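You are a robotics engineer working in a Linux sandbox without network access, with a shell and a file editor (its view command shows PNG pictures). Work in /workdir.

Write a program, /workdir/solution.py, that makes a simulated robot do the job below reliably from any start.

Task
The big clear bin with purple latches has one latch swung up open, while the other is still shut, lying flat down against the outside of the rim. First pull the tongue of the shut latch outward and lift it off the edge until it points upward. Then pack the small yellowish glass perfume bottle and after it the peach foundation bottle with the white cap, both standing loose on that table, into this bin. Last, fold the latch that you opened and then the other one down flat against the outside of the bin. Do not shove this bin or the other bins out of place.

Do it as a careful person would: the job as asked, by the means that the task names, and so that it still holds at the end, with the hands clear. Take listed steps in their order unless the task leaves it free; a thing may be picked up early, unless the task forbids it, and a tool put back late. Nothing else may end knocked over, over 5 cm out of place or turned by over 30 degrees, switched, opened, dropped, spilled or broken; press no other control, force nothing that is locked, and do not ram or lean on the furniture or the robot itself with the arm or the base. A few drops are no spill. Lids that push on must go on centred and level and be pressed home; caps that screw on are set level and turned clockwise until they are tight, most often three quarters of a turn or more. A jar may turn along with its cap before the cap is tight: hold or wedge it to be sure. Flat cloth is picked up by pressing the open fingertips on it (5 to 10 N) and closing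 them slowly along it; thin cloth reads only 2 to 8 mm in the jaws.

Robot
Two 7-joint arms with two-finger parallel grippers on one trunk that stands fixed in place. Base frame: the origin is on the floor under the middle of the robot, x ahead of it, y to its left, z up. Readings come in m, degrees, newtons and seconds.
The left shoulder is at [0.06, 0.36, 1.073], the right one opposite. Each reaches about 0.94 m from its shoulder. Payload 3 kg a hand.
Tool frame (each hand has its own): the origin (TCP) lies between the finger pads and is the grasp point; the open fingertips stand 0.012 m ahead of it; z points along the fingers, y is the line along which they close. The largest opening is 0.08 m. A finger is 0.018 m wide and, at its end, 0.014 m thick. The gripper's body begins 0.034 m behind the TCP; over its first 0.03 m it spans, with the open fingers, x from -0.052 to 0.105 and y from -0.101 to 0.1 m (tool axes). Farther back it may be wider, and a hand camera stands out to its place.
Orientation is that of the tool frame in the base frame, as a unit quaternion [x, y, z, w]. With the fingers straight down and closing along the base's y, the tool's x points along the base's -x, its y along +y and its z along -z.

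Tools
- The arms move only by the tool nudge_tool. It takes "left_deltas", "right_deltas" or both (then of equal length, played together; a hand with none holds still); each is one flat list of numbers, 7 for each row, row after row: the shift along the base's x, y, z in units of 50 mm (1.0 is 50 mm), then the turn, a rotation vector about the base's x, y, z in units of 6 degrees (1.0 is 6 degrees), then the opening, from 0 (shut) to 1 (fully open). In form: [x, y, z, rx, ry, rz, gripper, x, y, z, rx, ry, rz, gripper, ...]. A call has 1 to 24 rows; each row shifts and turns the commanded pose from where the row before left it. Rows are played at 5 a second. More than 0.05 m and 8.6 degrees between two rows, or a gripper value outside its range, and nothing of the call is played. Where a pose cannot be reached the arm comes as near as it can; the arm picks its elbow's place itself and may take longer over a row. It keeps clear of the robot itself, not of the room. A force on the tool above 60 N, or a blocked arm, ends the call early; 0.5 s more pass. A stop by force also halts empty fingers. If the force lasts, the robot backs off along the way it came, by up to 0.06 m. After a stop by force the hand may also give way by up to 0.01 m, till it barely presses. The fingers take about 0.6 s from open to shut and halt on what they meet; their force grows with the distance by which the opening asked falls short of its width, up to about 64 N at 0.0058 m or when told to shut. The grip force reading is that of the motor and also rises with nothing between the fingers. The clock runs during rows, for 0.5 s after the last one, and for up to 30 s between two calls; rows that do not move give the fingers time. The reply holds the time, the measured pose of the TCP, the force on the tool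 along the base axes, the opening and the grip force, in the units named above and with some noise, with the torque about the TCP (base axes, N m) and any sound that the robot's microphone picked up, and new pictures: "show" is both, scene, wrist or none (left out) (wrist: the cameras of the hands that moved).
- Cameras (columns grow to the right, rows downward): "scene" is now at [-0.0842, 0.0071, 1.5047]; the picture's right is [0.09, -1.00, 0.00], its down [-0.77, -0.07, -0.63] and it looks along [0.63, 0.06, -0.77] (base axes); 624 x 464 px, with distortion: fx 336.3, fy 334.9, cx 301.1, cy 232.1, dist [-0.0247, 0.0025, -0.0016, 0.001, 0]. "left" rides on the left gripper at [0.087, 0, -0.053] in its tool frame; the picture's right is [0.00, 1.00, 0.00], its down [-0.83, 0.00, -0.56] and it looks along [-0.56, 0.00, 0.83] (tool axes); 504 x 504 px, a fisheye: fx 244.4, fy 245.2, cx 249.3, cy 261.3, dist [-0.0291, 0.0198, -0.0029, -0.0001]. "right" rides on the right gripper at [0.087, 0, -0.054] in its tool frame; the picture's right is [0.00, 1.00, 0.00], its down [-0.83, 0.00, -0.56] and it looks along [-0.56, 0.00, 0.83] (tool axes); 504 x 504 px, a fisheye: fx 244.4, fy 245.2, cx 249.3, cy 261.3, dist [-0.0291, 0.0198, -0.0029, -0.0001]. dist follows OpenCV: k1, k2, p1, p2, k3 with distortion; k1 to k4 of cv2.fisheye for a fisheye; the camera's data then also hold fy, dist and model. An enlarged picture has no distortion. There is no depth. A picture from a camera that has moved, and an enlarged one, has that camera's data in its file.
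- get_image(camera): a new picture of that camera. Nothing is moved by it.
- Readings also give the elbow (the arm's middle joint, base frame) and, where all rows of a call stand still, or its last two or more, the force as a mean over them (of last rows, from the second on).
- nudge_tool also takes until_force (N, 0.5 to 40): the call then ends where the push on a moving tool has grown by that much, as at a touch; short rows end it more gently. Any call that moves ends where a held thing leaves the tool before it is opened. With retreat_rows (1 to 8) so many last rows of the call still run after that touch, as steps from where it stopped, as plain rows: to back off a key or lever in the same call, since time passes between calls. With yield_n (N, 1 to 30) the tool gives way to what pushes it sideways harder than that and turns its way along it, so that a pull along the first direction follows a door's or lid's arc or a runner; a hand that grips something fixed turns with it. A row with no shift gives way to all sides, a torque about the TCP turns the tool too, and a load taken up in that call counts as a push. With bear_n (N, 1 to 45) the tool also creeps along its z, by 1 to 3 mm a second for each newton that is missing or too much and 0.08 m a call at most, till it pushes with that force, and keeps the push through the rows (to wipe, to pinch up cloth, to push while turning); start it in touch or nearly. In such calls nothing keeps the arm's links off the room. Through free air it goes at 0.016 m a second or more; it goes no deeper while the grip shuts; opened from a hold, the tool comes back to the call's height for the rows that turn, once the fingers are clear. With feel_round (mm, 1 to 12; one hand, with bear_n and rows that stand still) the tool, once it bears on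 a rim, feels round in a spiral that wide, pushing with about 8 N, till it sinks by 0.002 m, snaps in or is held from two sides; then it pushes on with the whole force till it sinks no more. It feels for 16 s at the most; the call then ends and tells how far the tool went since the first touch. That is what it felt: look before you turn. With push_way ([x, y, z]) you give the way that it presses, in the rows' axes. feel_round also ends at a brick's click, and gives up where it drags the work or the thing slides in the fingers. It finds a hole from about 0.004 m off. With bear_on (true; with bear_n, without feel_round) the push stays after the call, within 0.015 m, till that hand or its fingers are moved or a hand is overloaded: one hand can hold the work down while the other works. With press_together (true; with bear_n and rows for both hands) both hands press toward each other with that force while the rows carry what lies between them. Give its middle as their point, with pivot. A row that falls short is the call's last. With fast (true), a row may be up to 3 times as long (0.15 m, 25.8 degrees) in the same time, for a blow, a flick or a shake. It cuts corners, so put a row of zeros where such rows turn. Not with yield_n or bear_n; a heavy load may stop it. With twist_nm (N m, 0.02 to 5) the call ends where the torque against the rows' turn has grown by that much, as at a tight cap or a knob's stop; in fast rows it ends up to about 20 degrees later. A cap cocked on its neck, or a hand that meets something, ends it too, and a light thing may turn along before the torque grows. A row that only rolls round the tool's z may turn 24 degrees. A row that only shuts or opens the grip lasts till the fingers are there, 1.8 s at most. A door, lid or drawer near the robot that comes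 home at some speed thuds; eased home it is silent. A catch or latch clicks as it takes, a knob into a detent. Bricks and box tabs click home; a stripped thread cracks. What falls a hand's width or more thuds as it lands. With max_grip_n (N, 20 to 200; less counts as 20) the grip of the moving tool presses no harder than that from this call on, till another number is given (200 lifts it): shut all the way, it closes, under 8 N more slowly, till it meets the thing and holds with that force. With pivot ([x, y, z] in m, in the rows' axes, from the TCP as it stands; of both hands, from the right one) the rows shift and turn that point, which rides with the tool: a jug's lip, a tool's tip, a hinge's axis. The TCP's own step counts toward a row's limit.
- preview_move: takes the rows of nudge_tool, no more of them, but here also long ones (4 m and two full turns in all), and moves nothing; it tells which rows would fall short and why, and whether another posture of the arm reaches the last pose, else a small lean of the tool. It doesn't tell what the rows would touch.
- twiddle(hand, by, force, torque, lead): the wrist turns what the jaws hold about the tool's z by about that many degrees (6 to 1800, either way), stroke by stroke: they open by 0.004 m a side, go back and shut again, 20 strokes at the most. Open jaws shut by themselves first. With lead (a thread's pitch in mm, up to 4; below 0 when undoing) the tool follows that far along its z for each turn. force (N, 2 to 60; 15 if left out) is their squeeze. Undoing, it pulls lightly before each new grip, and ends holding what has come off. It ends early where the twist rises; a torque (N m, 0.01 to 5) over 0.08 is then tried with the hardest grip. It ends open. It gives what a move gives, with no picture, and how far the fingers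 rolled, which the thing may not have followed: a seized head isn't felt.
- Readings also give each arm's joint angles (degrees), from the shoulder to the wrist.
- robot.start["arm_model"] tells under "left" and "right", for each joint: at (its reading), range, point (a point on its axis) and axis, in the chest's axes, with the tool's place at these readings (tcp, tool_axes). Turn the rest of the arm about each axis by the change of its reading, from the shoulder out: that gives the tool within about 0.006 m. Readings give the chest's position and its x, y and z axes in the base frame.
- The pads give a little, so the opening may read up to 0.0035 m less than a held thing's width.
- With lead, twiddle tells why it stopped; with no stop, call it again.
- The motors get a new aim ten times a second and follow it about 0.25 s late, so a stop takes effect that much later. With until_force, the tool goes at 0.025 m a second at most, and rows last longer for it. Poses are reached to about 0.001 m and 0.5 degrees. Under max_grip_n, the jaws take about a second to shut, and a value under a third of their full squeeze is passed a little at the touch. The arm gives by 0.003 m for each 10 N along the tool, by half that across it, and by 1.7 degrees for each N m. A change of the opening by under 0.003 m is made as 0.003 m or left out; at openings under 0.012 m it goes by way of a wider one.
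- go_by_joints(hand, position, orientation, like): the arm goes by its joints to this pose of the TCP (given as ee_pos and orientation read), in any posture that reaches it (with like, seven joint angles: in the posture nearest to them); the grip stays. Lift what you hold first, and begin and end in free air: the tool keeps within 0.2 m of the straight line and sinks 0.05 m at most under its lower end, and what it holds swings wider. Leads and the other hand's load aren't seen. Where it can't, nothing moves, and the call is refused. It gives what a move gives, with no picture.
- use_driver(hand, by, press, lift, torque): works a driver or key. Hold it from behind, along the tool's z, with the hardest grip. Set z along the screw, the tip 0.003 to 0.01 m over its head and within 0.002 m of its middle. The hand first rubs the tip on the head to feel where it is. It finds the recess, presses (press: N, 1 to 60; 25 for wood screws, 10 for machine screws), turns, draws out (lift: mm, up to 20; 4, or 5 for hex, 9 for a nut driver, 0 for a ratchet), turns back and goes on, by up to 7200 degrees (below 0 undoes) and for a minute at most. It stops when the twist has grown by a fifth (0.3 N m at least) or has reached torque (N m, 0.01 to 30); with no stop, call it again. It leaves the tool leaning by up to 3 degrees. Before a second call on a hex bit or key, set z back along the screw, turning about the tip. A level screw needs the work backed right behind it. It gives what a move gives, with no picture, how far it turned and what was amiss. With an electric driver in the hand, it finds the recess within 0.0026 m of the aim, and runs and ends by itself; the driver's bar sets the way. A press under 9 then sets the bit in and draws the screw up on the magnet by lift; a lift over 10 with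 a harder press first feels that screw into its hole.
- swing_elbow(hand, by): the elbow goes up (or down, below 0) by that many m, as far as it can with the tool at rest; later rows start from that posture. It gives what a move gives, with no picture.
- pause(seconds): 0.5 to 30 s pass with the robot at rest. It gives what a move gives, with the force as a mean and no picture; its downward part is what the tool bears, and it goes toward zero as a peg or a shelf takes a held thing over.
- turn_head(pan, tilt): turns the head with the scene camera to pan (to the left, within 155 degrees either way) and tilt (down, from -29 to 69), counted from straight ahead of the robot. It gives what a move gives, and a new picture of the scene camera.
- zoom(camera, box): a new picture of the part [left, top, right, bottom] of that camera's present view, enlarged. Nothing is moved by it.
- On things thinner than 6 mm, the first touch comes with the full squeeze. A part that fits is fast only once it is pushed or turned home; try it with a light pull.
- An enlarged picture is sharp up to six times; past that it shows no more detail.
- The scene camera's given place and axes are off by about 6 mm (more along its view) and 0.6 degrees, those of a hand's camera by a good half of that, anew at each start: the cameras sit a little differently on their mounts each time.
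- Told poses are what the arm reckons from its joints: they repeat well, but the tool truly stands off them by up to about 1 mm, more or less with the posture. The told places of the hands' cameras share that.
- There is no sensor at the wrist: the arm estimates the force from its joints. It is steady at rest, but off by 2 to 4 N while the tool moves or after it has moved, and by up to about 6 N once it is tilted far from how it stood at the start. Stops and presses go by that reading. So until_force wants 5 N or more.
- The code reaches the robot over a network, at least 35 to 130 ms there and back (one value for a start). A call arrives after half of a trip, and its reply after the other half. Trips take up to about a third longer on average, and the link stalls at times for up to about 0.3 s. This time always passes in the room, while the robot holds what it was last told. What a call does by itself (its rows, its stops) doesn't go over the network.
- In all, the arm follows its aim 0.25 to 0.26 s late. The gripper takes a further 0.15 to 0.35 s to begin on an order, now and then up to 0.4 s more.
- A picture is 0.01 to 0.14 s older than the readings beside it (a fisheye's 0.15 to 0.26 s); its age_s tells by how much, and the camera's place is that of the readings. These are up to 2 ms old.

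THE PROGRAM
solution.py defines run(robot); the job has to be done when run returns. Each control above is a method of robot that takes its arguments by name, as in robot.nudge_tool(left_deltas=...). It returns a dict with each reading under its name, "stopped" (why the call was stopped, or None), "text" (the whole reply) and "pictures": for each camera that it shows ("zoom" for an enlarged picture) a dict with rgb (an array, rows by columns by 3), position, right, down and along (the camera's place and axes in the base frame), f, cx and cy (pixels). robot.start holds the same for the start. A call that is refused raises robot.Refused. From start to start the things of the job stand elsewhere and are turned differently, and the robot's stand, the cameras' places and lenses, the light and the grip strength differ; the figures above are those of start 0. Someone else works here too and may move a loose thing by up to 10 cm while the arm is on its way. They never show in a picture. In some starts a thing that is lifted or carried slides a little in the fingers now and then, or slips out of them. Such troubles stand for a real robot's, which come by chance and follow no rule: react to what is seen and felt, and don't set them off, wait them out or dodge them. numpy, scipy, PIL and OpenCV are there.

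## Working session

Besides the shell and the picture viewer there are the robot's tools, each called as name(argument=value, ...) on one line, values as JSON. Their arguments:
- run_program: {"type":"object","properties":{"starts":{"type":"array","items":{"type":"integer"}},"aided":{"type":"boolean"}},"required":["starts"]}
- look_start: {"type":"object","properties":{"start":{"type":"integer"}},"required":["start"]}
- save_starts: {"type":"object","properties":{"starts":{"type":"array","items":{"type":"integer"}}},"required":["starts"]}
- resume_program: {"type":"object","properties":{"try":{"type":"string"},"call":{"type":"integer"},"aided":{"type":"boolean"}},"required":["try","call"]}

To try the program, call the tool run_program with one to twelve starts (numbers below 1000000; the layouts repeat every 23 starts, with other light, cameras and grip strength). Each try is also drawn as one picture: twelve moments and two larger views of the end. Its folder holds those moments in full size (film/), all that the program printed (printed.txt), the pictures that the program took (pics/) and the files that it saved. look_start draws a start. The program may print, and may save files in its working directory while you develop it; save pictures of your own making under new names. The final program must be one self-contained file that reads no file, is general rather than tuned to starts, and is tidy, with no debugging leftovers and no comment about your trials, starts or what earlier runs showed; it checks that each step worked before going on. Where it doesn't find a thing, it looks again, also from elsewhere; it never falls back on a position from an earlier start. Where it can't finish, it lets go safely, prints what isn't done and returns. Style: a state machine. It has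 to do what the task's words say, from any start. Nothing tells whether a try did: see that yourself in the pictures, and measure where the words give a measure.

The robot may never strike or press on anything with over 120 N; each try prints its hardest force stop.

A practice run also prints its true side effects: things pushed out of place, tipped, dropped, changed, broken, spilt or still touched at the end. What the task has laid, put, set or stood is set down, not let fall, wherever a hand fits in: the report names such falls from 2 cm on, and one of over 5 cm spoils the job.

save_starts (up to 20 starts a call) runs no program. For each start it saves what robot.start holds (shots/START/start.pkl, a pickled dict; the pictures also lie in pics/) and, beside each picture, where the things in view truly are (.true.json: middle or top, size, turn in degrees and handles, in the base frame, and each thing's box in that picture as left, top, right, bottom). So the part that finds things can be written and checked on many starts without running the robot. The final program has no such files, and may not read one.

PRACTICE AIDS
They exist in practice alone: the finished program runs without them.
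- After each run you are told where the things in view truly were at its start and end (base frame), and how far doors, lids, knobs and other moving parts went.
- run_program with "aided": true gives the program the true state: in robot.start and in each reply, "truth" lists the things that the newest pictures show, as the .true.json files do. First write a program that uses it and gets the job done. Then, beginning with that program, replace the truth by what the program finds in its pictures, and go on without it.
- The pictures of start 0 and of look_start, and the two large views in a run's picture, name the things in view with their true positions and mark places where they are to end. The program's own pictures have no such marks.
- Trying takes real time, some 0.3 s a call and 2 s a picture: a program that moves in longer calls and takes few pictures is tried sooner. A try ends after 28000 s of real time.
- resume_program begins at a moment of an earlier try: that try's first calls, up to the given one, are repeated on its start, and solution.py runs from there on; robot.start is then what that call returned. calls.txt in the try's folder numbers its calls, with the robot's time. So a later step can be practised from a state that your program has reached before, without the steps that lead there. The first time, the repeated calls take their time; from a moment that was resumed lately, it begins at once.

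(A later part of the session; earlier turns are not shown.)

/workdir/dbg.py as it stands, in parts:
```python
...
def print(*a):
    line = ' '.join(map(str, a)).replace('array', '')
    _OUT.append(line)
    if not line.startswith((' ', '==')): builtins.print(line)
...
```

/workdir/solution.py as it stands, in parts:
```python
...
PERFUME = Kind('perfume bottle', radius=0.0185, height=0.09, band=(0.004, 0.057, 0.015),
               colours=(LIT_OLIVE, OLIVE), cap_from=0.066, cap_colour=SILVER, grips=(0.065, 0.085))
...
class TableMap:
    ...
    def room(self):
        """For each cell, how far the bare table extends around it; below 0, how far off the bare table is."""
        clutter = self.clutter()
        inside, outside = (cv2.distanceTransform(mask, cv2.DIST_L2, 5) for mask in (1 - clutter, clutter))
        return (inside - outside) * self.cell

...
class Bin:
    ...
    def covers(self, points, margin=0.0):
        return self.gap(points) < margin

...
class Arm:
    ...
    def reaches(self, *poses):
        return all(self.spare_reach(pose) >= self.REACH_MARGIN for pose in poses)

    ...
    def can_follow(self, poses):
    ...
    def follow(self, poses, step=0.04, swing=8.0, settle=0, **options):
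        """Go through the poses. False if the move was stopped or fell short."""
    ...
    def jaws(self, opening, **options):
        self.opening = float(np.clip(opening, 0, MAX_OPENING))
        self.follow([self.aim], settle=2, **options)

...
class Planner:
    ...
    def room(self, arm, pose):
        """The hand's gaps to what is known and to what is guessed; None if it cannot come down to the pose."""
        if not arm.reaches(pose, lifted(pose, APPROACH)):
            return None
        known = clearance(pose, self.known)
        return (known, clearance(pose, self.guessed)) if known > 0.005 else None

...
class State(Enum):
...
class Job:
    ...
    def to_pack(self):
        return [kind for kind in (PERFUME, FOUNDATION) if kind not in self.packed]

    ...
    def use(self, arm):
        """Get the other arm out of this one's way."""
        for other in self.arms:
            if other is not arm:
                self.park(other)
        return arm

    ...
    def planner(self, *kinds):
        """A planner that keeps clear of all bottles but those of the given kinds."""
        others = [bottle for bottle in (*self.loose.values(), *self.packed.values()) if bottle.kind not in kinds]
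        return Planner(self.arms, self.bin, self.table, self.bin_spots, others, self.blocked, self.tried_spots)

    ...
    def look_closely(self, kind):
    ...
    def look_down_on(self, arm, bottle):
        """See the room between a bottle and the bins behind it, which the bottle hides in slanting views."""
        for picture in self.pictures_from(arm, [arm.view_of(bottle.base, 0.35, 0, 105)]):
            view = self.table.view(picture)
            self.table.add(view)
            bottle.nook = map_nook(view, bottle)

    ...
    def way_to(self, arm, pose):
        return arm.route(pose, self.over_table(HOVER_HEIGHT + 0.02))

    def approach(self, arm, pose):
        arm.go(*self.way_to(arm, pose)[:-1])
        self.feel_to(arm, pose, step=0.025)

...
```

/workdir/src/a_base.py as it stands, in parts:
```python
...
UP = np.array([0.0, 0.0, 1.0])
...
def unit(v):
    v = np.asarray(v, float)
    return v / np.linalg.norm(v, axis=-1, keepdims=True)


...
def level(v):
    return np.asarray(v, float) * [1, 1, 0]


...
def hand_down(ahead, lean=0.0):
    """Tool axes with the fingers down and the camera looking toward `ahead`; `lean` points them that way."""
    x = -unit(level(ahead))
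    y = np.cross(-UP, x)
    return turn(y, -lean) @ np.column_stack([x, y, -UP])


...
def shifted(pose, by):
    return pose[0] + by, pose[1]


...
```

```bash
cd /workdir && cat src/h_plan.py; cat dbg.py; cat nook.py
```

```text
# ---------------------------------------------------------------- planning the bottles' moves

SWINGS = sorted(range(-105, 151, 15), key=abs)
APPROACH = 0.05          # the hand comes down onto a bottle, and with one, from so far over it
SLIDE = 0.035            # how far a bottle may slide down in the fingers
STAND_UP_LEAN = 45       # the hand leans back by this to take a lying bottle, and as far ahead to stand it up
STROKE = 0.07            # how far a bottle is drawn over the table at a time
RAKE_POSTURES = (40, 0.039), (20, 0.022)     # the hand's lean, and the TCP's height over the table
PULL_POSTURE = 50, 0.025                     # the hand's lean, and the TCP's depth under the bottle's top


@dataclass(frozen=True)
class Grip:
    """How a bottle sits in a hand, as it is when the bottle rests on something."""
    arm: Arm
    kind: Kind
    along: float         # from the bottle's base to the TCP
    lean: float
    points: int          # where the cap points: 0 up, 1 the way the camera looks, -1 back

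    @property
    def opening(self):
        return SNUG_OPENING if self.along == self.kind.grips[1] else BOTTLE_OPENING

    def pose(self, spot, way):
        height = self.kind.radius + 0.002 if self.points else self.along
        return spot + height * UP, hand_down(way, self.lean)

    def bottle(self, spot, way):
        if not self.points:
            return Bottle(self.kind, spot, UP)
        return Bottle(self.kind, spot + self.kind.radius * UP - self.along * self.points * way, self.points * way)

    def spine(self, pose):
        """Points along the bottle's axis when the hand is at a pose."""
        spot, way = np.zeros(3), heading(0)
        (place, axes), bottle = self.pose(spot, way), self.bottle(spot, way)
        heights = np.linspace(self.kind.radius, self.kind.height - self.kind.radius, 5)
        return pose[0] + (bottle.base + np.outer(heights, bottle.axis) - place) @ axes @ pose[1].T


@dataclass
class Move:
    """Take a bottle with the hand at one pose and set it down at another."""
    grip: Grip
    grasp: tuple
    target: tuple
    result: Bottle


@dataclass
class Stroke:
    """Draw a bottle over the table: a lying one with the shut fingertips behind it, a standing one in the jaws."""
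    arm: Arm
    start: tuple
    back: np.ndarray     # the side that the hand comes from
    draw: np.ndarray     # how far and which way it moves

    @property
    def entry(self):
        """Where the hand comes down, clear of the rim that the bottle may be under."""
        return shifted(self.start, RIM_OVERHANG * self.back + 0.03 * UP)


def cheapest_first(options):
    """The things from pairs of cost and thing, in the order of their costs."""
    return [thing for _, thing in sorted(options, key=lambda option: option[0])]


class Planner:
    """Works out how a loose bottle gets into the bin, one move at a time.

    A bottle goes in upright. So a lying one is stood up on the table first, after raking it into the open
    and turning it if need be; and one that the packing hand cannot take is first set where it can.
    """

    def __init__(self, arms, big_bin, table, bin_spots, others, blocked, tried_spots):
        self.arms, self.bin, self.table, self.blocked = arms, big_bin, table, blocked
        self.tried_spots = tried_spots
        self.others = np.vstack([np.empty((0, 3)), *map(bottle_obstacles, others)])
        self.bin_spots = [spot for spot in bin_spots if self.gap_to_others(spot[None])[0] > 0.028]
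        self.known = np.vstack([big_bin.obstacles(), self.others])
        guessed = table.obstacles()
        self.guessed = guessed[~big_bin.covers(guessed, 0.03)]
        self.table_room = table.room()
        self.stowings, self.waysides = {}, {}

    def gap_to_others(self, spots):
        return cdist(spots[:, :2], self.others[:, :2]).min(1, initial=1.0)

    def all_grasps(self, arm, bottle):
        """Grips, each with the pose that takes it and how awkward that is. The jaws straighten a twist."""
        kind = bottle.kind
        if bottle.leaning:
            return
        if bottle.standing:
            holds = [*product(kind.grips[:1], (0, -12, 12)), (kind.grips[1], 0)]
            for (along, twist), lean, swing in product(holds, (0, 12, 24, 40), SWINGS):
                grip, way = Grip(arm, kind, along, lean, 0), arm.toward(bottle.base, swing)
                pose = grip.pose(bottle.base, way)
                awkward = 600 * (along - kind.grips[0]) + 0.6 * abs(twist) + 0.4 * lean + 0.03 * abs(swing)
                yield grip, swung(pose, pose[0], way, twist), awkward
            return
        for twist, points, lean, along in product((0, -25, 25), (1, -1), (-STAND_UP_LEAN, -20, 0, 20),
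                                                  (kind.grips[0], kind.height / 2, 0.025)):
            grip, way = Grip(arm, kind, along, lean, points), turn(UP, twist) @ (points * bottle.axis)
            spot = bottle.base + along * bottle.axis - kind.radius * UP
            pose, far_back = grip.pose(spot, way), lean == -STAND_UP_LEAN
            under_palm = kind.height - along if lean * points < 0 else along
            if abs(lean) * under_palm > 1.2 or (far_back and (way @ arm.toward(spot) > 0.3 or arm.is_cramped(pose))):
                continue
            if far_back and points == 1:
                yield replace(grip, lean=STAND_UP_LEAN, points=0), pose, 0.3 * abs(twist)
            else:
                yield grip, pose, 40 + 0.3 * abs(twist) + 0.1 * abs(lean) + 100 * abs(along - kind.height / 2)

    def room(self, arm, pose):
        """The hand's gaps to what is known and to what is guessed; None if it cannot come down to the pose."""
        if not arm.reaches(pose, lifted(pose, APPROACH)):
            return None
        known = clearance(pose, self.known)
        return (known, clearance(pose, self.guessed)) if known > 0.005 else None

    def is_roomy(self, arm, pose):
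        return min(self.room(arm, pose) or [0]) > 0.005

    def was_blocked(self, pose):
        return any(np.linalg.norm(level(pose[0] - stop[0])) < 0.02 and pose[0][2] < stop[0][2] + 0.002
                   and np.linalg.norm(spin_between(stop, pose)) < 20 for stop in self.blocked)

    def grasps(self, bottle):
        """Grips with their poses, the best first: those with room to spare, and those that may meet a bin."""
        clear, doubtful = [], []
        around = bottle.nook or self.table
        room = around.room()
        for arm in self.arms:
            for grip, pose, awkward in self.all_grasps(arm, bottle):
                gaps = self.room(arm, pose)
                if not gaps or self.was_blocked(pose):
                    continue
                cost = awkward * MM - min(gaps[0], 0.015) - min(arm.spare_reach(pose), 0.1) / 20
                if gaps[1] > 0:
                    clear.append((cost - 2 * min(gaps[1], 0.01), (grip, pose)))
                else:
                    behind_fingers = around.at(room, pose[0] + FINGER_BACKS @ pose[1].T).min(initial=CLUTTER_FLARE)
                    doubtful.append(((grip.opening, cost - behind_fingers), (grip, pose)))
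        return cheapest_first(clear), cheapest_first(doubtful)

    def set_downs(self, grip, spot):
        """Poses that rest the bottle on a spot, each with the bottle as it then is; the roomiest first."""
        options = []
        for swing in SWINGS:
            way = grip.arm.toward(spot, swing)
            pose = grip.pose(spot, way)
            gap = min(self.room(grip.arm, lifted(pose, 0.003)) or [0])
            if gap > 0.005:
                options.append((0.03 * MM * abs(swing) - min(gap, 0.02), (pose, grip.bottle(spot, way))))
        return cheapest_first(options)

    def into_bin(self, grip):
        if grip not in self.stowings:
            firm = not grip.points and grip.along == grip.kind.grips[0] and grip.lean < 30
            options = (self.set_downs(grip, spot) for spot in self.bin_spots if firm)
            self.stowings[grip] = next(filter(None, options), [])[:3]
        return self.stowings[grip]

    def room_at(self, spots):
        """How far the bare table extends around each of the spots."""
        return np.min([self.table.at(self.table_room, spots), self.gap_to_others(spots), self.bin.gap(spots)], axis=0)

    def free_spots(self):
        spots = self.table.cells[::2, ::2].reshape(-1, 3)
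        return spots[self.room_at(spots) > 0.055]

    def comfort(self, spots, arms):
        """How well each of the spots suits one of the arms, for room and for reach."""
        spare = [max(arm.spare_reach((spot + 0.15 * UP, hand_down(arm.toward(spot)))) for arm in arms)
                 for spot in spots]
        return np.minimum(self.room_at(spots), 0.14) + 2 * np.minimum(spare, 0.035)

    def is_further(self, bottle):
        """Whether a standing bottle can go straight into the bin, or a lying one be stood up."""
        return any((self.into_bin(grip) if bottle.standing else not grip.points) and self.is_roomy(arm, pose)
                   and arm.spare_reach(lifted(pose, APPROACH)) > arm.REACH_MARGIN + 0.005
                   for arm in self.arms for grip, pose, awkward in self.all_grasps(arm, bottle)
                   if awkward < (13 if bottle.standing else 1))

    def onto_table(self, grip):
        """Set-downs on the table that bring the bottle further, on untried spots for choice."""
        if grip not in self.waysides:
            spots = self.free_spots()
            packer = min(self.arms, key=lambda arm: np.linalg.norm(self.bin.centre - arm.shoulder))
            tried = count_near(spots, self.tried_spots[-2:], 0.05) > 0
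            spots = spots[np.argsort(0.02 * tried - self.comfort(spots, [grip.arm if grip.points else packer]))]
            options = (option for spot in spots[:60] for option in self.set_downs(grip, spot)[:15 if grip.points else 1]
                       if self.is_further(option[1]))
            self.waysides[grip] = list(islice(options, 3))
            if not self.waysides[grip] and grip.lean == STAND_UP_LEAN:
                self.waysides[grip] = self.onto_best(grip, spots)
        return self.waysides[grip]

    def onto_best(self, grip, spots, merits=0.0):
        spots = spots[np.argsort(-merits - self.comfort(spots, [grip.arm]))]
        return list(islice((option for spot in spots[:20] for option in self.set_downs(grip, spot)[:1]), 3))

    def remoteness(self, spots):
        return np.minimum(self.gap_to_others(spots), self.bin.gap(spots) - 0.1).clip(max=0.3)

    def out_of_the_way(self, bottle, grip):
        """Set-downs that bring a bottle well away from the other one and from the bin."""
        spots = self.free_spots()
        spots = spots[self.remoteness(spots) > self.remoteness(bottle.middle[None]) + 0.05]
        return self.onto_best(grip, spots, self.remoteness(spots) / 4)

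    def moves(self, bottle, pack=True):
        """Moves that bring a bottle toward the bin, or without `pack` out of the way; the best first."""
        if bottle.overhung and self.strokes(bottle):
            return
        clear, doubtful = self.grasps(bottle)
        destinations = [self.into_bin, self.onto_table] if pack else [partial(self.out_of_the_way, bottle)]
        choices = [(grasp, destination) for destination in destinations for grasp in clear]
        if bottle.standing or not self.strokes(bottle):
            choices += product(doubtful, destinations)
        for (grip, pose), destination in choices:
            for target, result in destination(grip):
                yield Move(grip, pose, target, result)

    def rakings(self, bottle):
        """Strokes that bring a lying bottle toward more room and reach, each with how awkward it is."""
        foot = bottle.middle - bottle.kind.radius * UP
        sides = np.outer((1, -1), np.cross(bottle.axis, UP))
        back = sides[np.argmax(self.comfort(foot + STROKE * sides, self.arms) + self.room_at(foot + STROKE * sides))]
        if self.table.at(self.table_room, foot + STROKE * back) < 0.015:
            return
        for arm, behind, along, veer, (lean, height) in product(
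                self.arms, (0.033, 0.018, 0.003), (0, -0.035, 0.035), (0, -25, 25, -50, 50), RAKE_POSTURES):
            start = foot + along * bottle.axis - behind * back + height * UP, hand_down(turn(UP, veer) @ -back, lean)
            awkward = 200 * abs(along) + 0.1 * abs(veer) + 100 * height - 1000 * behind
            yield Stroke(arm, start, back, STROKE * back), awkward

    def way_out(self, bottle):
        """The level direction away from the wall that a bottle stands or leans at."""
        if bottle.leaning:
            return -unit(level(bottle.axis))
        if self.bin.covers(bottle.base, 0.05):
            return self.bin.outward(bottle.base)
        ways = heading(np.arange(0, 360, 15))
        return heading(bearing(self.room_at(bottle.base + STROKE * ways) @ ways))

    def pulls(self, bottle):
        """Strokes that bring a standing or leaning bottle away from a wall, each with how awkward it is."""
        lean, depth = PULL_POSTURE
        back = self.way_out(bottle)
        place = bottle.base + (bottle.kind.height - depth) * bottle.axis + 0.004 * back
        draws = STROKE * heading(bearing(back) + np.arange(-45, 46, 15))
        rooms = self.room_at(bottle.base + draws)
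        if rooms.max() < 0.035:
            return
        for arm, veer in product(self.arms, (0, -7, 7, -14, 14)):
            start = place, hand_down(turn(UP, veer) @ -back, lean)
            yield Stroke(arm, start, back, draws[np.argmax(rooms)]), abs(veer)

    def strokes(self, bottle):
        """The strokes that there is room for, the best first."""
        options = []
        for stroke, awkward in self.pulls(bottle) if bottle.standing else self.rakings(bottle):
            gaps = stroke.arm.reaches(stroke.start) and self.room(stroke.arm, stroke.entry)
            if gaps and not self.was_blocked(stroke.entry):
                options.append((awkward * MM - 2 * min(gaps[1], 0.005), stroke))
        return cheapest_first(options)

    def carry(self, grip, start, target):
        """Poses that carry a held bottle to just over its target, no higher than need be."""
        points = np.vstack([self.known, self.guessed])

        def is_clear(pose):
            spine = np.vstack([grip.spine(pose), grip.spine(lifted(pose, -SLIDE))])
            return (spine[:, 2].min() > self.bin.centre[2] + grip.kind.radius and clearance(pose, points) > 0.008
                    and cdist(spine, points).min() > grip.kind.radius + 0.008)

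        above = lifted(target, APPROACH)
        for height in self.bin.centre[2] + np.arange(0.1, 0.35, 0.02):
            way = grip.arm.route(above, height, start)
            if all(is_clear(pose) for ends in zip(way, way[1:-1]) for pose in poses_between(*ends, 20)):
                break
        return way


# ---- development tracing
import pickle, time as _time
np.set_printoptions(precision=3, suppress=True, linewidth=200)
_LOG = []; _STATES = []
def _trace():
    def wrap(name):
        f = getattr(Job, name)
        def g(self, *a, **k):
            print('==', name, 't=%.0f' % max(m.reply['t'] for m in self.arms))
            if name in ('pick', 'set_aside', 'stow', 'rake'):
                _STATES.append((name, [(l.hinge, l.out, l.angle) for l in self.bin.latches], self.table.around, self.table.bare.copy(), self.bin_spots,
                                {k.name: (b.base, b.axis) for k, b in self.loose.items()}, {k.name: (b.base, b.axis) for k, b in self.packed.items()}))
            return f(self, *a, **k)
        setattr(Job, name, g)
    for s in State:
        if hasattr(Job, s.name.lower()): wrap(s.name.lower())
    fb = find_bottle
    def find_bottle_(views, kind, places, on_table=True, standing=(True, False)):
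        b, sure = fb(views, kind, places, on_table, standing)
        print('   find', kind.name[:4], len(views), None if b is None else (int(b.standing), b.middle), '%.2f' % sure, [((b.middle - t['centre']) * 1000).round(0) for t in views[-1].picture.data[0]['truth'] if kind.name in t['name'] and b is not None])
        _LOG.append(('find', kind.name, [v.picture.data for v in views], places[[0, -1]], on_table, None if b is None else (b.base, b.axis), sure, views[0].known))
        return b, sure
    globals()['find_bottle'] = find_bottle_
    pi = Picture.__init__
    def pinit(self, data, mount=np.zeros(6)):
        pi(self, data, mount); self.data = ({k: v for k, v in data.items() if k != 'rgb'}, mount, cv2.imencode('.png', data['rgb'])[1])
    Picture.__init__ = pinit
    ti = TableView.__init__
    def tinit(self, picture, points):
        ti(self, picture, points); self.known = points[::3].astype(np.float32)
    TableView.__init__ = tinit
    def look_(self):
        r = self.robot.get_image(camera=self.side); data = dict(r['pictures'][self.side])
        data['truth'] = [t for t in r.get('truth', []) if 'bottle' in t['name'] or 'latch' in t['name'] or 'cream' in t['name']]
        data['pose'] = self.pose
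        return Picture(data) if self.mount is None else Picture(data, self.mount)
    Arm.look = look_
    ml = measure_latch
    def ml_(pictures, *a):
        L, m = ml(pictures, *a); print('   latch', len(pictures), L.hinge, '%.1f' % L.angle, [(((L.hinge - t['pivot']) * 1000).round(1), t['now']) for t in pictures[-1].data[0]['truth'] if 'pivot' in t and np.linalg.norm(L.hinge - t['pivot']) < 0.1]); return L, m
    globals()['measure_latch'] = ml_
    fp = find_latch_pair
    def fp_(P):
        r = fp(P); print('   pair', len(P), [l.hinge for l in r]); return r
    globals()['find_latch_pair'] = fp_
    fc = find_cartons
    def fc_(*a):
        r = fc(*a); print('   cartons', r); return r
    globals()['find_cartons'] = fc_
    fo = Arm.follow
    def fo_(self, poses, **k):
        r = fo(self, poses, **k)
        if not r or 'max_grip_n' in k or k.get('until_force',99)<11 or k.get('swing')==1 or 'ound' in self.reply['text']:
            t = self.reply['text']
            print('   ', self.side, r, self.pose[0], 'to', poses[-1][0], 'lean %.0f' % np.degrees(np.arccos(np.clip(-self.pose[1][2, 2], -1, 1))), 'w %.1f' % (self.width * 1000), np.array(self.reply[self.side + '_force']), 'tq %.2f g %.0f' % (np.linalg.norm(self.reply[self.side + '_ft_torque']), self.reply[self.side + '_grip_force']), str(self.reply['stopped']).replace('the force on the tool changed by as much as was asked', 'touch')[:130], t[t.find('ound') - 1:][:50].split('\n')[0] if 'ound' in t else '')
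        return r
    Arm.follow = fo_
    re = Arm.untangle
    def re_(self):
        before = self.reply[self.side + '_elbow']; re(self); print('    elbow', before, self.reply[self.side + '_elbow'], self.reply[self.side + '_joint angles'], self.reply['stopped'])
    Arm.untangle = re_
    cf = Arm.can_follow
    def cf_(self, poses):
        r = cf(self, poses)
        if not r: print('    cannot', self.side, poses[-1][0], [round(self.spare_reach(p), 3) for p in poses])
        return r
    Arm.can_follow = cf_
_trace()
import builtins
_OUT = []
def print(*a):
    line = ' '.join(map(str, a)).replace('array', '')
    _OUT.append(line)
    if not line.startswith((' ', '==')): builtins.print(line)
def run(robot):
    try: Job(robot).run()
    finally:
        pickle.dump(({k: v if k != 'pictures' else {c: {'position': p['position']} for c, p in v.items()} for k, v in robot.start.items()}, _STATES), open('states.pkl', 'wb')); pickle.dump(_LOG, open('log.pkl', 'wb')); open('trace.txt', 'w').write('\n'.join(_OUT) + '\n')

# ---- development: only the first pick
def _harness():
    def next_step(self):
        self.opened = True
        return State.FIND_CARTONS if len(self.to_pack()) == 2 else State.DONE
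    Job.next_step = next_step
    sa = Job.set_aside
    Job.set_aside = lambda self: (sa(self), State.DONE)[1]
    mn = map_nook
    def mn_(view, b):
        n = mn(view, b); G = n.cells[50:151, 50:151]
        im = np.dstack([view.sample(view.picture.rgb[..., i], G) for i in (2, 1, 0)]); free = n.room()[50:151, 50:151] > 0
        im[free] = im[free] * 0.5 + [90, 0, 0]
        cv2.imwrite('nook%d.png' % len(_OUT), cv2.resize(im[::-1, ::-1].astype(np.uint8), None, fx=2, fy=2, interpolation=0)); return n
    globals()['map_nook'] = mn_
    cm = Job.choose_move
    def cm_(self, b, pack):
        c, d = self.planner(b.kind).grasps(b); m = cm(self, b, pack); R = b.nook and b.nook.room()
        f = lambda g, p: 'a%.0f l%d t%.0f s%.0f r%.0f' % (g.along * 1000, g.lean, np.degrees(np.arcsin(p[1][2, 1])), g.arm.swing_of(p), 1000 * b.nook.at(R, p[0] + FINGER_BACKS @ p[1].T).min() if b.nook else 99)
        print('    CHOSE', m and f(m.grip, m.grasp), 'clear', len(c), [f(*x) for x in d[:3]]); return m
    Job.choose_move = cm_
_harness()
```

```bash
cd /workdir && cat src/d_table.py src/g_arm.py
```

```text
# ---------------------------------------------------------------- finding the bottles and free places

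# Colours: ranges of log(red / green), log(blue / green) and log(green), against the table's.
TABLE_COLOUR = (-0.04, 0.04), (-0.08, 0.06), (-0.5, 0.3)
OLIVE = (-0.03, 0.18), (-0.6, -0.25), (0.0, 0.85)
LIT_OLIVE = (-0.03, 0.18), (-0.6, -0.22), (0.5, 1.45)
PEACH = (0.17, 0.42), (-0.25, -0.01), (0.2, 1.3)
LIT_PEACH = (0.14, 0.44), (-0.25, -0.01), (0.6, 1.55)
WHITE = (-0.14, 0.08), (-0.07, 0.22), (0.9, 3.0)
SILVER = (-0.09, 0.1), (-0.08, 0.2), (0.45, 3.0)
COLOUR_SLACK = 0.08, 0.08, 0.2
ODD_STANCE = 0.12        # comes off the score of a bottle that leans or stands on its cap


@dataclass(frozen=True)
class Kind:
    """What a bottle looks like. Heights count from its base."""
    name: str
    radius: float
    height: float
    band: tuple          # the coloured part: from, to, radius
    colours: tuple       # of that part: lying, when it faces the light, and standing
    cap_from: float
    cap_colour: tuple
    grips: tuple         # where to hold it: safely, and at a pinch

    def on_its_cap(self):
        """What it looks like upside down, as it may stand after a fall."""
        low, high, radius = self.band
        lit = self.colours[0]
        return replace(self, band=(self.height - high, self.height - low, radius), colours=(lit, lit),
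                       cap_from=self.height, cap_colour=lit)


PERFUME = Kind('perfume bottle', radius=0.0185, height=0.09, band=(0.004, 0.057, 0.015),
               colours=(LIT_OLIVE, OLIVE), cap_from=0.066, cap_colour=SILVER, grips=(0.065, 0.085))
FOUNDATION = Kind('foundation bottle', radius=0.0175, height=0.118, band=(0.0, 0.085, 0.0175),
                  colours=(LIT_PEACH, PEACH), cap_from=0.085, cap_colour=WHITE, grips=(0.1, 0.112))


@dataclass
class Bottle:
    kind: Kind
    base: np.ndarray
    axis: np.ndarray
    nook: 'TableMap' = None     # the room between the rims around it, if it stands near other bins

    @property
    def standing(self):
        return bool(self.axis[2] > 0.5)

    @property
    def leaning(self):
        return bool(0.5 < self.axis[2] < 0.99)

    @property
    def overhung(self):
        return bool(self.nook and self.nook.at(self.nook.room(), self.base) < self.kind.radius + 0.008)

    @property
    def middle(self):
        return self.base + self.axis * self.kind.height / 2


class TableView:
    """A picture whose colours are judged against the dark table's; `points` lie mostly on bare table."""

    def __init__(self, picture, points):
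        self.picture = picture
        self.sample = picture.sample
        self.usable = picture.unobstructed()
        tints = picture.tints(restore_highlights=True)
        points = points[self.sample(self.usable, points) > 0.99]
        seen = np.column_stack([self.sample(tints[..., i], points) for i in range(3)])
        if len(seen) < 30:
            seen = tints[self.usable > 0]
        dark = np.sort(seen[:, 2])[len(seen) // 5]
        self.tints = tints - np.median(seen[np.abs(seen[:, 2] - dark) < 0.25], axis=0)
        self.layers = {}

    def match(self, colour, points):
        """How well the picture shows a colour at the points, from 0 to 1."""
        if colour not in self.layers:
            low, high = np.transpose(colour)
            fits = np.minimum(self.tints - low, high - self.tints) / COLOUR_SLACK + 1
            self.layers[colour] = np.clip(fits, 0, 1).min(2) * self.usable
        return self.sample(self.layers[colour], points)


def grid(centre, half, step):
    steps = np.arange(-round(half / step), round(half / step) + 1) * step
    return centre + np.stack(np.broadcast_arrays(steps[:, None], steps, 0), -1)


def bottle_evidence(view, kind, bases, axes, on_table):
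    """For each trial place of a bottle: how well a view bears it out, and how much that view can tell."""
    low, high, radius = kind.band
    upright = bool(axes[0, 2] > 0.5)
    sight = view.picture.eye - (bases + axes * (low + high) / 2)
    distance = np.linalg.norm(sight, axis=1)
    blur = 0.001 + 0.006 * np.median(distance)
    side = np.cross(axes, unit(sight)) + 1e-9
    slant = np.linalg.norm(side, axis=1)
    frame = np.stack([axes, unit(side), np.cross(unit(side), axes)], 1)
    stretch = 1 / np.maximum(slant, 0.25)[:, None]
    slope = (unit(sight) * axes).sum(1)[:, None] * stretch

    def share(colour, part, fractions, offsets):
        """Mean match over points along a part of the bottle's outline, at offsets from its middle line."""
        fractions, offsets = np.reshape(fractions, (-1, 1, 1)), np.array(offsets)
        depth = np.sqrt(np.maximum(radius ** 2 - offsets ** 2, 0))
        first = low + np.minimum(2 * depth * slope, 0)
        last = np.clip(high + 2 * depth * slope, high, kind.cap_from)
        margin = blur * stretch
        start, stop = {'band': (first + margin, last - margin),
                       'past': (first - margin, last + margin),
                       'cap': (kind.cap_from, kind.height),
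                       'top': (kind.height, kind.height)}[part]
        if part == 'top':
            depth = depth * (1 - 2 * fractions)
        local = np.stack(np.broadcast_arrays(start + fractions * (stop - start), offsets, depth), -1)
        return view.match(colour, bases[:, None] + local @ frame).mean((0, 2))

    along = np.linspace(0, 1, 6)
    middle = (-radius / 2, 0, radius / 2)
    flanks = [sign * (radius + blur + np.array([0, 0.006])) for sign in (-1, 1)]
    colour = kind.colours[upright]
    inside = share(colour, 'band', along, (0.0025 - radius, *middle, radius - 0.0025))
    beside = np.maximum(*(share(colour, 'band', along, flank) for flank in flanks))
    past = share(colour, 'past', (0, 1), middle)
    cap = share(kind.cap_colour, 'top' if upright else 'cap', (0.2, 0.5, 0.8), middle)
    score = (inside - 0.8 * beside - 0.35 * past) * (0.55 + 0.45 * cap)
    if on_table:
        bare = np.maximum(*(share(TABLE_COLOUR, 'band', along[:3], 1.4 * flank) for flank in flanks))
        score *= 0.4 + 0.6 * bare
    ends = bases[:, None] + np.array([[low], [high]]) * axes[:, None]
    weight = view.sample(view.usable, ends).min(1) * np.clip(2.5 * slant - 0.4, 0, 1) / distance
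    return score, weight


def bottle_scores(views, kind, bases, axes, on_table=True):
    scores, weights = np.swapaxes([bottle_evidence(view, kind, bases, axes, on_table) for view in views], 0, 1)
    return (scores * weights).sum(0) / (weights.sum(0) + 0.3)


def fit_bottle(views, kind, places, on_table, tilt):
    """The base and axis that suit the views best, for a bottle that is tilted by some degrees, and their score."""
    middle, upright = np.mean(kind.band[:2]), tilt < 60
    across, up = np.sin(np.radians(tilt)), np.cos(np.radians(tilt))

    def poses(trials):
        """Bases and axes for rows of x, y and bearing."""
        feet, ways = np.column_stack([trials[:, :2], np.full(len(trials), places[0, 2])]), heading(trials[:, 2])
        return feet + across * (kind.radius * UP - middle * ways), across * ways + up * UP

    def best(trials):
        scores = bottle_scores(views, kind, *poses(trials), on_table)
        return trials[np.argmax(scores)], scores.max()

    middles = places + (up * middle + across * kind.radius) * UP
    likely = sum(view.match(kind.colours[upright], middles) for view in views)
    if on_table:
        ring = middles[:, None] + 0.035 * heading(np.arange(0, 360, 45))
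        near = likely > 0.3
        likely[near] *= 0.2 + sum(view.match(TABLE_COLOUR, ring[near]).mean(1) for view in views)
    picked = places[np.argsort(-likely)[:300 if tilt else 1500]]
    bearings = range(0, 360, 15) if tilt else [0]
    trial, score = best(np.array([(*place[:2], b) for place in picked for b in bearings]))
    for step in (0.002, 0.0007):
        shifts = grid(np.zeros(3), 3 * step, step).reshape(-1, 3)
        spins = np.arange(-3, 4) * step * 1500 if tilt else [0]
        trial, score = best(np.vstack([trial + shifts + spin * UP for spin in spins]))
    (base,), (axis,) = poses(trial[None])
    return base, axis, score


def find_bottle(views, kind, places, on_table=True, standing=(True, False)):
    """The bottle of a kind at one of the places, and how sure that is (up to 1)."""
    found, sure = None, 0.0
    for upright in standing:
        base, axis, score = fit_bottle(views, kind, places, on_table, 0 if upright else 90)
        if score > sure + (0 if upright else 0.05):
            found, sure = Bottle(kind, base, axis), score
    if on_table and len(views) > 1 and sure < 0.5:
        for looks, tilt in ((kind.on_its_cap(), 0), (kind, 22), (kind, 35), (kind, 50)):
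            base, axis, score = fit_bottle(views, looks, places, on_table, tilt)
            if score - ODD_STANCE > sure:
                found, sure = Bottle(kind, base, axis), score - ODD_STANCE
    return found, sure


class TableMap:
    """Where the table has been seen to be bare."""

    def __init__(self, around, cell=0.01):
        self.around, self.cell = around, cell
        self.cells = grid(around, 100 * cell, cell)
        self.bare = np.zeros(self.cells.shape[:2], np.uint8)

    def view(self, picture):
        known = self.cells[self.room() > 0.03]
        return TableView(picture, known if len(known) > 100 else grid(self.around, 0.25, self.cell).reshape(-1, 3))

    def add(self, view):
        bare = (view.match(TABLE_COLOUR, self.cells) > 0.6).astype(np.uint8)
        self.bare |= cv2.morphologyEx(bare, cv2.MORPH_OPEN, np.ones((4, 4)))

    def at(self, layer, points):
        """Values of a layer of this map under the points (..., 3)."""
        index = np.round((points - self.cells[0, 0])[..., :2] / self.cell).astype(int).clip(0, len(layer) - 1)
        return layer[index[..., 0], index[..., 1]]

    def clutter(self):
        """Cells that belong to anything over six cells wide, or lie off the table."""
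        wide = cv2.morphologyEx(1 - self.bare, cv2.MORPH_OPEN, np.ones((7, 7)))
        return 1 - max(blobs(wide == 0, 100), key=np.sum, default=wide == 0).astype(np.uint8)

    def room(self):
        """For each cell, how far the bare table extends around it; below 0, how far off the bare table is."""
        clutter = self.clutter()
        inside, outside = (cv2.distanceTransform(mask, cv2.DIST_L2, 5) for mask in (1 - clutter, clutter))
        return (inside - outside) * self.cell

    def obstacles(self):
        """Points in the bins that border on the bare table, which are wider at the top.

        What has no table between itself and the robot is not a bin, but the air before the table's edge.
        """
        room = self.room()
        inward = -unit(level(self.cells))
        air = ~np.any([self.at(room, self.cells + far * inward) > 0 for far in np.arange(0, 0.3, 0.02)], axis=0)
        apart = cv2.distanceTransform(((room > 0) | air).astype(np.uint8), cv2.DIST_L2, 5) * self.cell
        return np.vstack([self.cells[(apart <= share * CLUTTER_FLARE) & (room > -0.07)] + share * CLUTTER_HEIGHT * UP
                          for share in np.linspace(0.2, 1, 5)])


def map_nook(view, bottle):
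    """A fine map of the opening that the other bins' rims leave around a bottle, from a view straight down on it."""
    nook = TableMap(bottle.base + CLUTTER_RIM * UP, cell=0.002)
    nook.add(view)
    nook.bare |= np.linalg.norm(nook.cells - nook.around, axis=2) < bottle.kind.radius + 0.004
    return nook


def find_cartons(pictures, centre, axes):
    """Level places to stand a bottle on, the best first: the tops of the flat pale cartons in the bin.

    The far carton comes first, being harder to get at. Of a carton's ends, only that toward the wall counts:
    the other may overhang what the carton lies on.
    """
    step = 0.002
    u, v = (np.arange(0.01 - half, half - 0.01, step) for half in BIN_HALF)
    floor = centre + u[:, None, None] * axes[:, 0] + v[:, None] * axes[:, 1]

    def paleness(picture, height):
        green = picture.sample(picture.rgb[..., 1], floor + height * UP)
        usual, bright = np.percentile(green, [50, 93])
        return np.clip(2.5 * (green - usual) / (bright - usual + 1) - 0.75, 0, 1)

    heights = np.arange(0.01, 0.075, 0.003)
    stacks = [np.array([paleness(picture, height) for picture in pictures]) for height in heights]
    index = np.argmax([stack.min(0).sum() / (stack.max(0).sum() + 1) for stack in stacks])
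    pale = stacks[index].min(0).astype(np.float32)

    offsets = grid(np.zeros(3), 0.08, step)
    bearings = np.arange(0, 180, 3)
    fits = []
    for degrees in bearings:
        beyond = (np.abs(offsets @ turn(UP, degrees))[..., :2] - CARTON_HALF).max(2)
        face, edge, surround = beyond < 0, (beyond < 0) & (beyond > -0.008), (beyond > 0) & (beyond < 0.008)
        kernel = 0.5 * face / face.sum() + 0.5 * edge / edge.sum() - 0.7 * surround / surround.sum()
        fits.append(cv2.filter2D(pale, -1, kernel, borderType=cv2.BORDER_CONSTANT))
    fits, middles, ends = np.array(fits), [], []
    while fits.max() > 0.55:
        k, i, j = np.unravel_index(np.argmax(fits), fits.shape)
        middle, carton_axes = floor[i, j] + heights[index] * UP, axes @ turn(UP, bearings[k])
        middles.append(middle)
        ends.append(middle + 0.04 * carton_axes[:, 0] * np.sign((middle - centre) @ carton_axes[:, 0]))
        fits[:, (np.abs((floor - middle) @ carton_axes[:, :2]) < 1.8 * CARTON_HALF).all(2)] = 0
    ahead = axes[:, 0] * np.sign(axes[:, 0] @ centre)
    return sorted(middles, key=lambda spot: -spot @ ahead) + ends


# ---------------------------------------------------------------- moving an arm

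class Arm:
    """One arm. A pose is a pair: the TCP's place and the tool's axes as the columns of a matrix."""

    ROWS_PER_CALL = 24
    REACH_MARGIN = 0.018
    MOST_FOLDED = 0.38

    def __init__(self, robot, side):
        self.robot, self.side = robot, side
        self.mount = None
        self.read(robot.start)
        self.aim = self.pose
        self.opening = min(self.width, MAX_OPENING)
        self.camera = (robot.start['pictures'][side]['position'] - self.pose[0]) @ self.pose[1]

        model = robot.start['arm_model'][side]
        joints, finger_axis = np.array(model['point']), np.array(model['tool_axes'][2])
        self.shoulder = robot.start['chest position'] + joints[0] @ np.array(robot.start['chest axes'])
        self.length = np.linalg.norm(joints[3] - joints[0]) + np.linalg.norm(joints[5] - joints[3])
        wrist_to_tcp = np.array(model['tcp']) - joints[5]
        self.wrist_back = wrist_to_tcp @ finger_axis
        self.wrist_aside = np.linalg.norm(np.cross(wrist_to_tcp, finger_axis))
        self.rest = self.shoulder + [0.24, 0.26 * np.sign(self.shoulder[1]), 0.15], hand_down([1, 0, 0])

    def read(self, reply):
        self.reply = reply
        self.pose = (np.array(reply[f'{self.side}_ee_pos'], float),
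                     Rotation.from_quat(reply[f'{self.side}_orientation']).as_matrix())
        self.width = reply[f'{self.side}_width']

    def toward(self, point, swing=0.0):
        """The level direction from the shoulder to a point, turned by some degrees."""
        return heading(bearing(point - self.shoulder) + swing)

    def spare_reach(self, pose):
        """How far the arm is from being stretched at a pose."""
        place, axes = pose
        flange = (place - self.wrist_back * axes[:, 2] - self.shoulder) @ axes
        return self.length - np.hypot(flange[2], np.hypot(*flange[:2]) - self.wrist_aside)

    def reaches(self, *poses):
        return all(self.spare_reach(pose) >= self.REACH_MARGIN for pose in poses)

    def is_cramped(self, pose):
        """Whether the wrist comes so near the shoulder that the elbow may have to give way to the side."""
        return self.spare_reach(pose) > self.MOST_FOLDED

    def leaned(self, pose, about, most=40):
        """The pose, swung about a point toward the shoulder as far as it takes to reach it."""
        axis = np.cross(pose[1][:, 2], about - self.shoulder)
        poses = [swung(pose, about, axis, degrees) for degrees in range(0, most + 1, 5)]
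        return next((pose for pose in poses if self.spare_reach(pose) > 0.025), poses[-1])

    def drawn_in(self, pose):
        """The pose, shifted toward the shoulder as far as it takes to reach it."""
        place, axes = pose
        for _ in range(4):
            place = place - max(self.REACH_MARGIN + 0.001 - self.spare_reach((place, axes)), 0) * self.toward(place)
        return place, axes

    def view_of(self, target, distance, slope, swing):
        """A pose whose camera sees a target along a line `slope` degrees off the vertical."""
        ahead = self.toward(target, swing)
        axes = hand_down(ahead, max(slope - 28, 0))
        eye = target + distance * (np.cos(np.radians(slope)) * UP - np.sin(np.radians(slope)) * ahead)
        return self.drawn_in((eye - axes @ self.camera, axes))

    def swing_of(self, pose):
        """How far a pose turns the hand from looking away from the shoulder, within what the wrist allows."""
        place, axes = pose
        return (bearing(-axes[:, 0]) - bearing(place - self.shoulder) + 115) % 360 - 115

    def route(self, pose, height, start=None):
        """Poses that lead up to a height, across, and down to a pose, without winding up the wrist."""
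        ends = raised(start or self.aim, height), raised(pose, height)
        first, last = (self.drawn_in(self.leaned(end, end[0], 20)) for end in ends)
        swings = self.swing_of(first), self.swing_of(last)
        if np.ptp(swings) < 100:
            return [first, last, pose]
        midway = (first[0] + last[0]) / 2
        return [first, self.drawn_in((midway, hand_down(self.toward(midway, np.mean(swings))))), last, pose]

    def rows(self, poses, step, swing):
        rows = []
        for before, after in zip([self.aim, *poses], poses):
            shift, spin = after[0] - before[0], spin_between(before, after)
            count = int(np.ceil(max(np.linalg.norm(shift) / step, np.linalg.norm(spin) / swing, 1e-6)))
            rows += [[*shift / count / 0.05, *spin / count / 6, self.opening / MAX_OPENING]] * count
        return rows

    def deltas(self, rows):
        return {f'{self.side}_deltas': [float(value) for row in rows for value in row]}

    def can_follow(self, poses):
        if not self.reaches(*poses):
            return False
        try:
            reply = self.robot.preview_move(**self.deltas(self.rows(poses, 0.25, 60)))
        except self.robot.Refused:
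            return False
        return 'fall short' not in reply['text']

    def follow(self, poses, step=0.04, swing=8.0, settle=0, **options):
        """Go through the poses. False if the move was stopped or fell short."""
        rows = self.rows(poses, step, swing) + [[0] * 6 + [self.opening / MAX_OPENING]] * settle
        for first in range(0, len(rows), self.ROWS_PER_CALL):
            self.read(self.robot.nudge_tool(**self.deltas(rows[first:first + self.ROWS_PER_CALL]), **options))
            if self.reply['stopped'] or 'out of reach' in self.reply['text']:
                self.aim = self.pose
                return False
        self.aim = poses[-1]
        return True

    def go(self, *poses, **options):
        """Go through poses where nothing should stop the hand."""
        if not self.follow(poses, **options):
            raise self.stoppage()

    def stoppage(self):
        return Trouble(f'the {self.side} hand did not get through: {self.reply["stopped"] or "out of reach"}')

    def arrive(self, *poses, **options):
        """Go through poses in free air, and count further moves from where the hand is measured to be."""
        self.go(*poses, settle=2, **options)
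        self.aim = self.pose

    def is_tangled(self):
        """Whether the shoulder, the upper arm or the forearm has rolled by over a quarter turn."""
        return np.abs(self.reply[f'{self.side}_joint angles'][:5:2]).max() > 90

    def untangle(self):
        """Go to rest by the joints, in the posture that the arm began with."""
        place, axes = self.rest
        self.read(self.robot.go_by_joints(hand=self.side, position=place.tolist(),
                                          orientation=Rotation.from_matrix(axes).as_quat().tolist(),
                                          like=self.robot.start[f'{self.side}_joint angles']))
        self.aim = self.pose

    def jaws(self, opening, **options):
        self.opening = float(np.clip(opening, 0, MAX_OPENING))
        self.follow([self.aim], settle=2, **options)

    def look(self):
        data = self.robot.get_image(camera=self.side)['pictures'][self.side]
        return Picture(data) if self.mount is None else Picture(data, self.mount)


def shift_together(robot, shifts):
    """Shift both hands at once, slowly."""
    deltas = {}
    for arm, shift in shifts.items():
        step = np.linalg.norm(shift) / (Arm.ROWS_PER_CALL - 0.5)
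        deltas.update(arm.deltas(arm.rows([shifted(arm.aim, shift)], step, 1)))
    reply = robot.nudge_tool(**deltas)
    for arm in shifts:
        arm.read(reply)
        arm.aim = arm.pose
```

```bash
cd /workdir && cat > under.py <<'EOF'

# ---- development: slide the perfume under the rim of the bin behind it first
def _harness():
    def next_step(self):
        self.opened = True
        return State.FIND_CARTONS if len(self.to_pack()) == 2 else State.DONE
    Job.next_step = next_step
    pick = Job.pick; done = []
    def pick_(self):
        if not done:
            done.append(1); b = self.look_closely(PERFUME)
            if b.nook is None:
                self.look_down_on(max(self.arms, key=lambda a: np.linalg.norm(a.aim[0] - a.rest[0])), b)
            R = b.nook.room(); C = b.nook.cells[R <= 0]
            D = level(C - b.base); D = D[~self.bin.covers(b.base + D, 0.04)]
            D = D[np.argsort(np.linalg.norm(D, axis=1))][:4000:40]
            for d, arm in product(D, self.arms):
                w = unit(d); a = (b.base + 0.065 * UP - 0.004 * w, hand_down(w, 50)); e = shifted(a, -0.035 * w + 0.03 * UP)
                if w[0] > -0.3 and arm.reaches(a, shifted(a, d)) and self.planner(PERFUME).room(arm, e) and self.use(arm).can_follow([*self.way_to(arm, e), a, shifted(a, d)]):
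                    break
            else:
                print('HARNESS none'); return pick(self)
            arm.opening = 0.06; self.approach(arm, e); arm.follow([a], step=0.005); arm.jaws(0, max_grip_n=25)
            arm.follow([shifted(a, d - 0.011 * w + 0.001 * UP)], step=0.003, until_force=6); arm.jaws(0.045); arm.jaws(0.06)
            arm.follow([shifted(arm.aim, -0.05 * w + 0.04 * UP)], step=0.01); print('STOOD', d)
        return pick(self)
    Job.pick = pick_
_harness()
EOF
grep -n "def level" -A4 src/a_base.py; cat src/*.py dbg.py under.py > solution.py; cat tr.sh
```

```text
56:def level(v):
57-    return np.asarray(v, float) * [1, 1, 0]
58-
59-
60-def heading(degrees):
#!/bin/bash
grep -v "cannot\|latch [36]\|cartons\|== find_\|== survey\|pair" runs/$1/trace.txt | sed 's/stopped in row [0-9]* ([a-z]* hand)://; s/; the commanded.*//; s/ tq .* g [0-9]*//; s/None//; s/  */ /g; s/\[ /[/g; s/the force on the tool changed by as much as was asked/touch/' | cut -c1-125
```

run_program(starts=[2309,2318,2320], aided=true)

```text
start 2309: the program ran to its end; ended at 560 s after 476 calls; force stops 0; side effects: perfume bottle on the floor; picture: runs/073_start2309/film.png
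truly, at the start (base frame, m): purple bin latch middle [0.681, 0.113, 0.918], turned to 0.0 degrees (shut 0.0, open 180.0); slim perfume bottle middle [0.733, -0.344, 0.795], turned 109.0 degrees; brow kit bin middle [0.694, 0.3, 0.84], turned -4.0 degrees; peach foundation bottle middle [0.669, -0.121, 0.809], turned -54.0 degrees; purple bin latch middle [0.708, 0.488, 0.935], turned to 180.0 degrees (shut 0.0, open 180.0); wand concealer bag middle [0.606, 0.737, 0.907], turned -31.0 degrees
truly, at the end (base frame, m): purple bin latch middle [0.681, 0.113, 0.918], turned to 0.0 degrees (shut 0.0, open 180.0); slim perfume bottle middle [0.348, -0.072, 0.027], turned -170.0 degrees; brow kit bin middle [0.694, 0.3, 0.84], turned -4.0 degrees; peach foundation bottle middle [0.669, -0.121, 0.809], turned -54.0 degrees; purple bin latch middle [0.708, 0.488, 0.935], turned to 180.0 degrees (shut 0.0, open 180.0); wand concealer bag middle [0.192, 0.823, 0.919], turned 7.0 degrees; wand concealer bag middle [0.187, 0.821, 0.883], turned 98.0 degrees; wand concealer bag middle [0.444, 0.737, 0.845], turned 157.0 degrees; wand concealer bag middle [0.254, 0.82, 0.846], turned 6.0 degrees; wand concealer bag middle [0.497, 0.832, 0.9], turned -8.0 degrees; lip balm bag middle [0.301, 0.703, 0.797], turned 174.0 degrees; lip balm bag middle [0.235, 0.725, 0.799], turned -56.0 degrees; wand concealer bag middle [0.311, 0.776, 0.802], turned -95.0 degrees
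truly, parts that move: purple bin latch turns from 0 (shut) to 180 (open) degrees: 0 at the start, 0 to 0 on the way, 0 at the end; purple bin latch turns from 0 (shut) to 180 (open) degrees: 180 at the start, 180 to 180 on the way, 180 at the end
PICK: the right hand did not get through: out of reach
SET_ASIDE: there is nothing under the bottle
setting the bottle down: there is nothing under the bottle
SURVEY_TABLE: the perfume bottle is nowhere in view
SURVEY_TABLE: the perfume bottle is nowhere in view
SURVEY_TABLE: the perfume bottle is nowhere in view
Not done: pack the perfume bottle; pack the foundation bottle; fold the latch that was shut; fold the other latch.

start 2318: the program ran to its end; ended at 268 s after 198 calls; force stops 0; side effects: none; picture: runs/073_start2318/film.png
truly, at the start (base frame, m): purple bin latch middle [0.722, 0.104, 0.914], turned to 0.0 degrees (shut 0.0, open 180.0); slim perfume bottle middle [0.836, -0.3, 0.791], turned -16.0 degrees; brow kit bin middle [0.718, 0.292, 0.836], turned 1.0 degrees; peach foundation bottle middle [0.671, -0.248, 0.805], turned 68.0 degrees; purple bin latch middle [0.713, 0.48, 0.931], turned to 180.0 degrees (shut 0.0, open 180.0); cream brow kit middle [0.676, 0.356, 0.792], turned 109.0 degrees; mascara bag middle [0.667, 0.207, 0.804], turned 88.0 degrees; mascara bag middle [0.661, 0.374, 0.768], turned 92.0 degrees; navy brow kit middle [0.752, 0.198, 0.828], turned 109.0 degrees; cream brow kit middle [0.747, 0.347, 0.792], turned 113.0 degrees; mascara bag middle [0.666, 0.209, 0.768], turned 91.0 degrees; mascara bag middle [0.773, 0.209, 0.804], turned 92.0 degrees; mascara bag middle [0.77, 0.377, 0.768], turned 92.0 degrees
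truly, at the end (base frame, m): purple bin latch middle [0.722, 0.104, 0.914], turned to 0.0 degrees (shut 0.0, open 180.0); slim perfume bottle middle [0.742, 0.345, 0.843], turned 116.0 degrees; brow kit bin middle [0.718, 0.292, 0.836], turned 1.0 degrees; peach foundation bottle middle [0.671, -0.248, 0.805], turned 68.0 degrees; purple bin latch middle [0.713, 0.48, 0.931], turned to 180.0 degrees (shut 0.0, open 180.0); wand concealer bag middle [0.363, 0.754, 0.84], turned 165.0 degrees; wand concealer bag middle [0.402, 0.855, 0.896], turned 0.0 degrees; wand concealer bag middle [0.524, 0.776, 0.903], turned -23.0 degrees; wand concealer bag middle [0.487, 0.755, 0.847], turned 1.0 degrees; lip balm bag middle [0.226, 0.701, 0.793], turned -178.0 degrees
truly, parts that move: purple bin latch turns from 0 (shut) to 180 (open) degrees: 0 at the start, 0 to 0 on the way, 0 at the end; purple bin latch turns from 0 (shut) to 180 (open) degrees: 180 at the start, 180 to 180 on the way, 180 at the end
STOOD [ 0.02  -0.044  0.   ]
Done.

start 2320: the program ran to its end; ended at 268 s after 189 calls; force stops 0; side effects: none; picture: runs/073_start2320/film.png
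truly, at the start (base frame, m): purple bin latch middle [0.685, -0.041, 0.913], turned to 0.0 degrees (shut 0.0, open 180.0); slim perfume bottle middle [0.779, -0.357, 0.79], turned -145.0 degrees; brow kit bin middle [0.7, 0.147, 0.835], turned -4.0 degrees; peach foundation bottle middle [0.708, -0.253, 0.804], turned 55.0 degrees; purple bin latch middle [0.715, 0.334, 0.93], turned to 180.0 degrees (shut 0.0, open 180.0); cream brow kit middle [0.665, 0.214, 0.791], turned 103.0 degrees; mascara bag middle [0.652, 0.233, 0.767], turned 86.0 degrees; cream brow kit middle [0.735, 0.198, 0.791], turned 107.0 degrees; mascara bag middle [0.641, 0.067, 0.803], turned 82.0 degrees; navy brow kit middle [0.724, 0.05, 0.827], turned 104.0 degrees
truly, at the end (base frame, m): purple bin latch middle [0.685, -0.041, 0.913], turned to 0.0 degrees (shut 0.0, open 180.0); slim perfume bottle middle [0.729, 0.202, 0.842], turned -94.0 degrees; brow kit bin middle [0.7, 0.147, 0.835], turned -4.0 degrees; peach foundation bottle middle [0.708, -0.253, 0.804], turned 55.0 degrees; purple bin latch middle [0.715, 0.334, 0.93], turned to 180.0 degrees (shut 0.0, open 180.0); wand concealer bag middle [0.47, 0.791, 0.895], turned -2.0 degrees; wand concealer bag middle [0.427, 0.691, 0.84], turned 163.0 degrees; lip balm bag middle [0.289, 0.643, 0.792], turned 180.0 degrees; wand concealer bag middle [0.443, 0.815, 0.861], turned 174.0 degrees; wand concealer bag middle [0.291, 0.717, 0.797], turned -89.0 degrees; wand concealer bag middle [0.33, 0.726, 0.8], turned -51.0 degrees; lip balm bag middle [0.221, 0.658, 0.794], turned -51.0 degrees; wand concealer bag middle [0.589, 0.707, 0.902], turned -25.0 degrees
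truly, parts that move: purple bin latch turns from 0 (shut) to 180 (open) degrees: 0 at the start, 0 to 0 on the way, 0 at the end; purple bin latch turns from 0 (shut) to 180 (open) degrees: 180 at the start, 180 to 180 on the way, 180 at the end
HARNESS none
Done.
```

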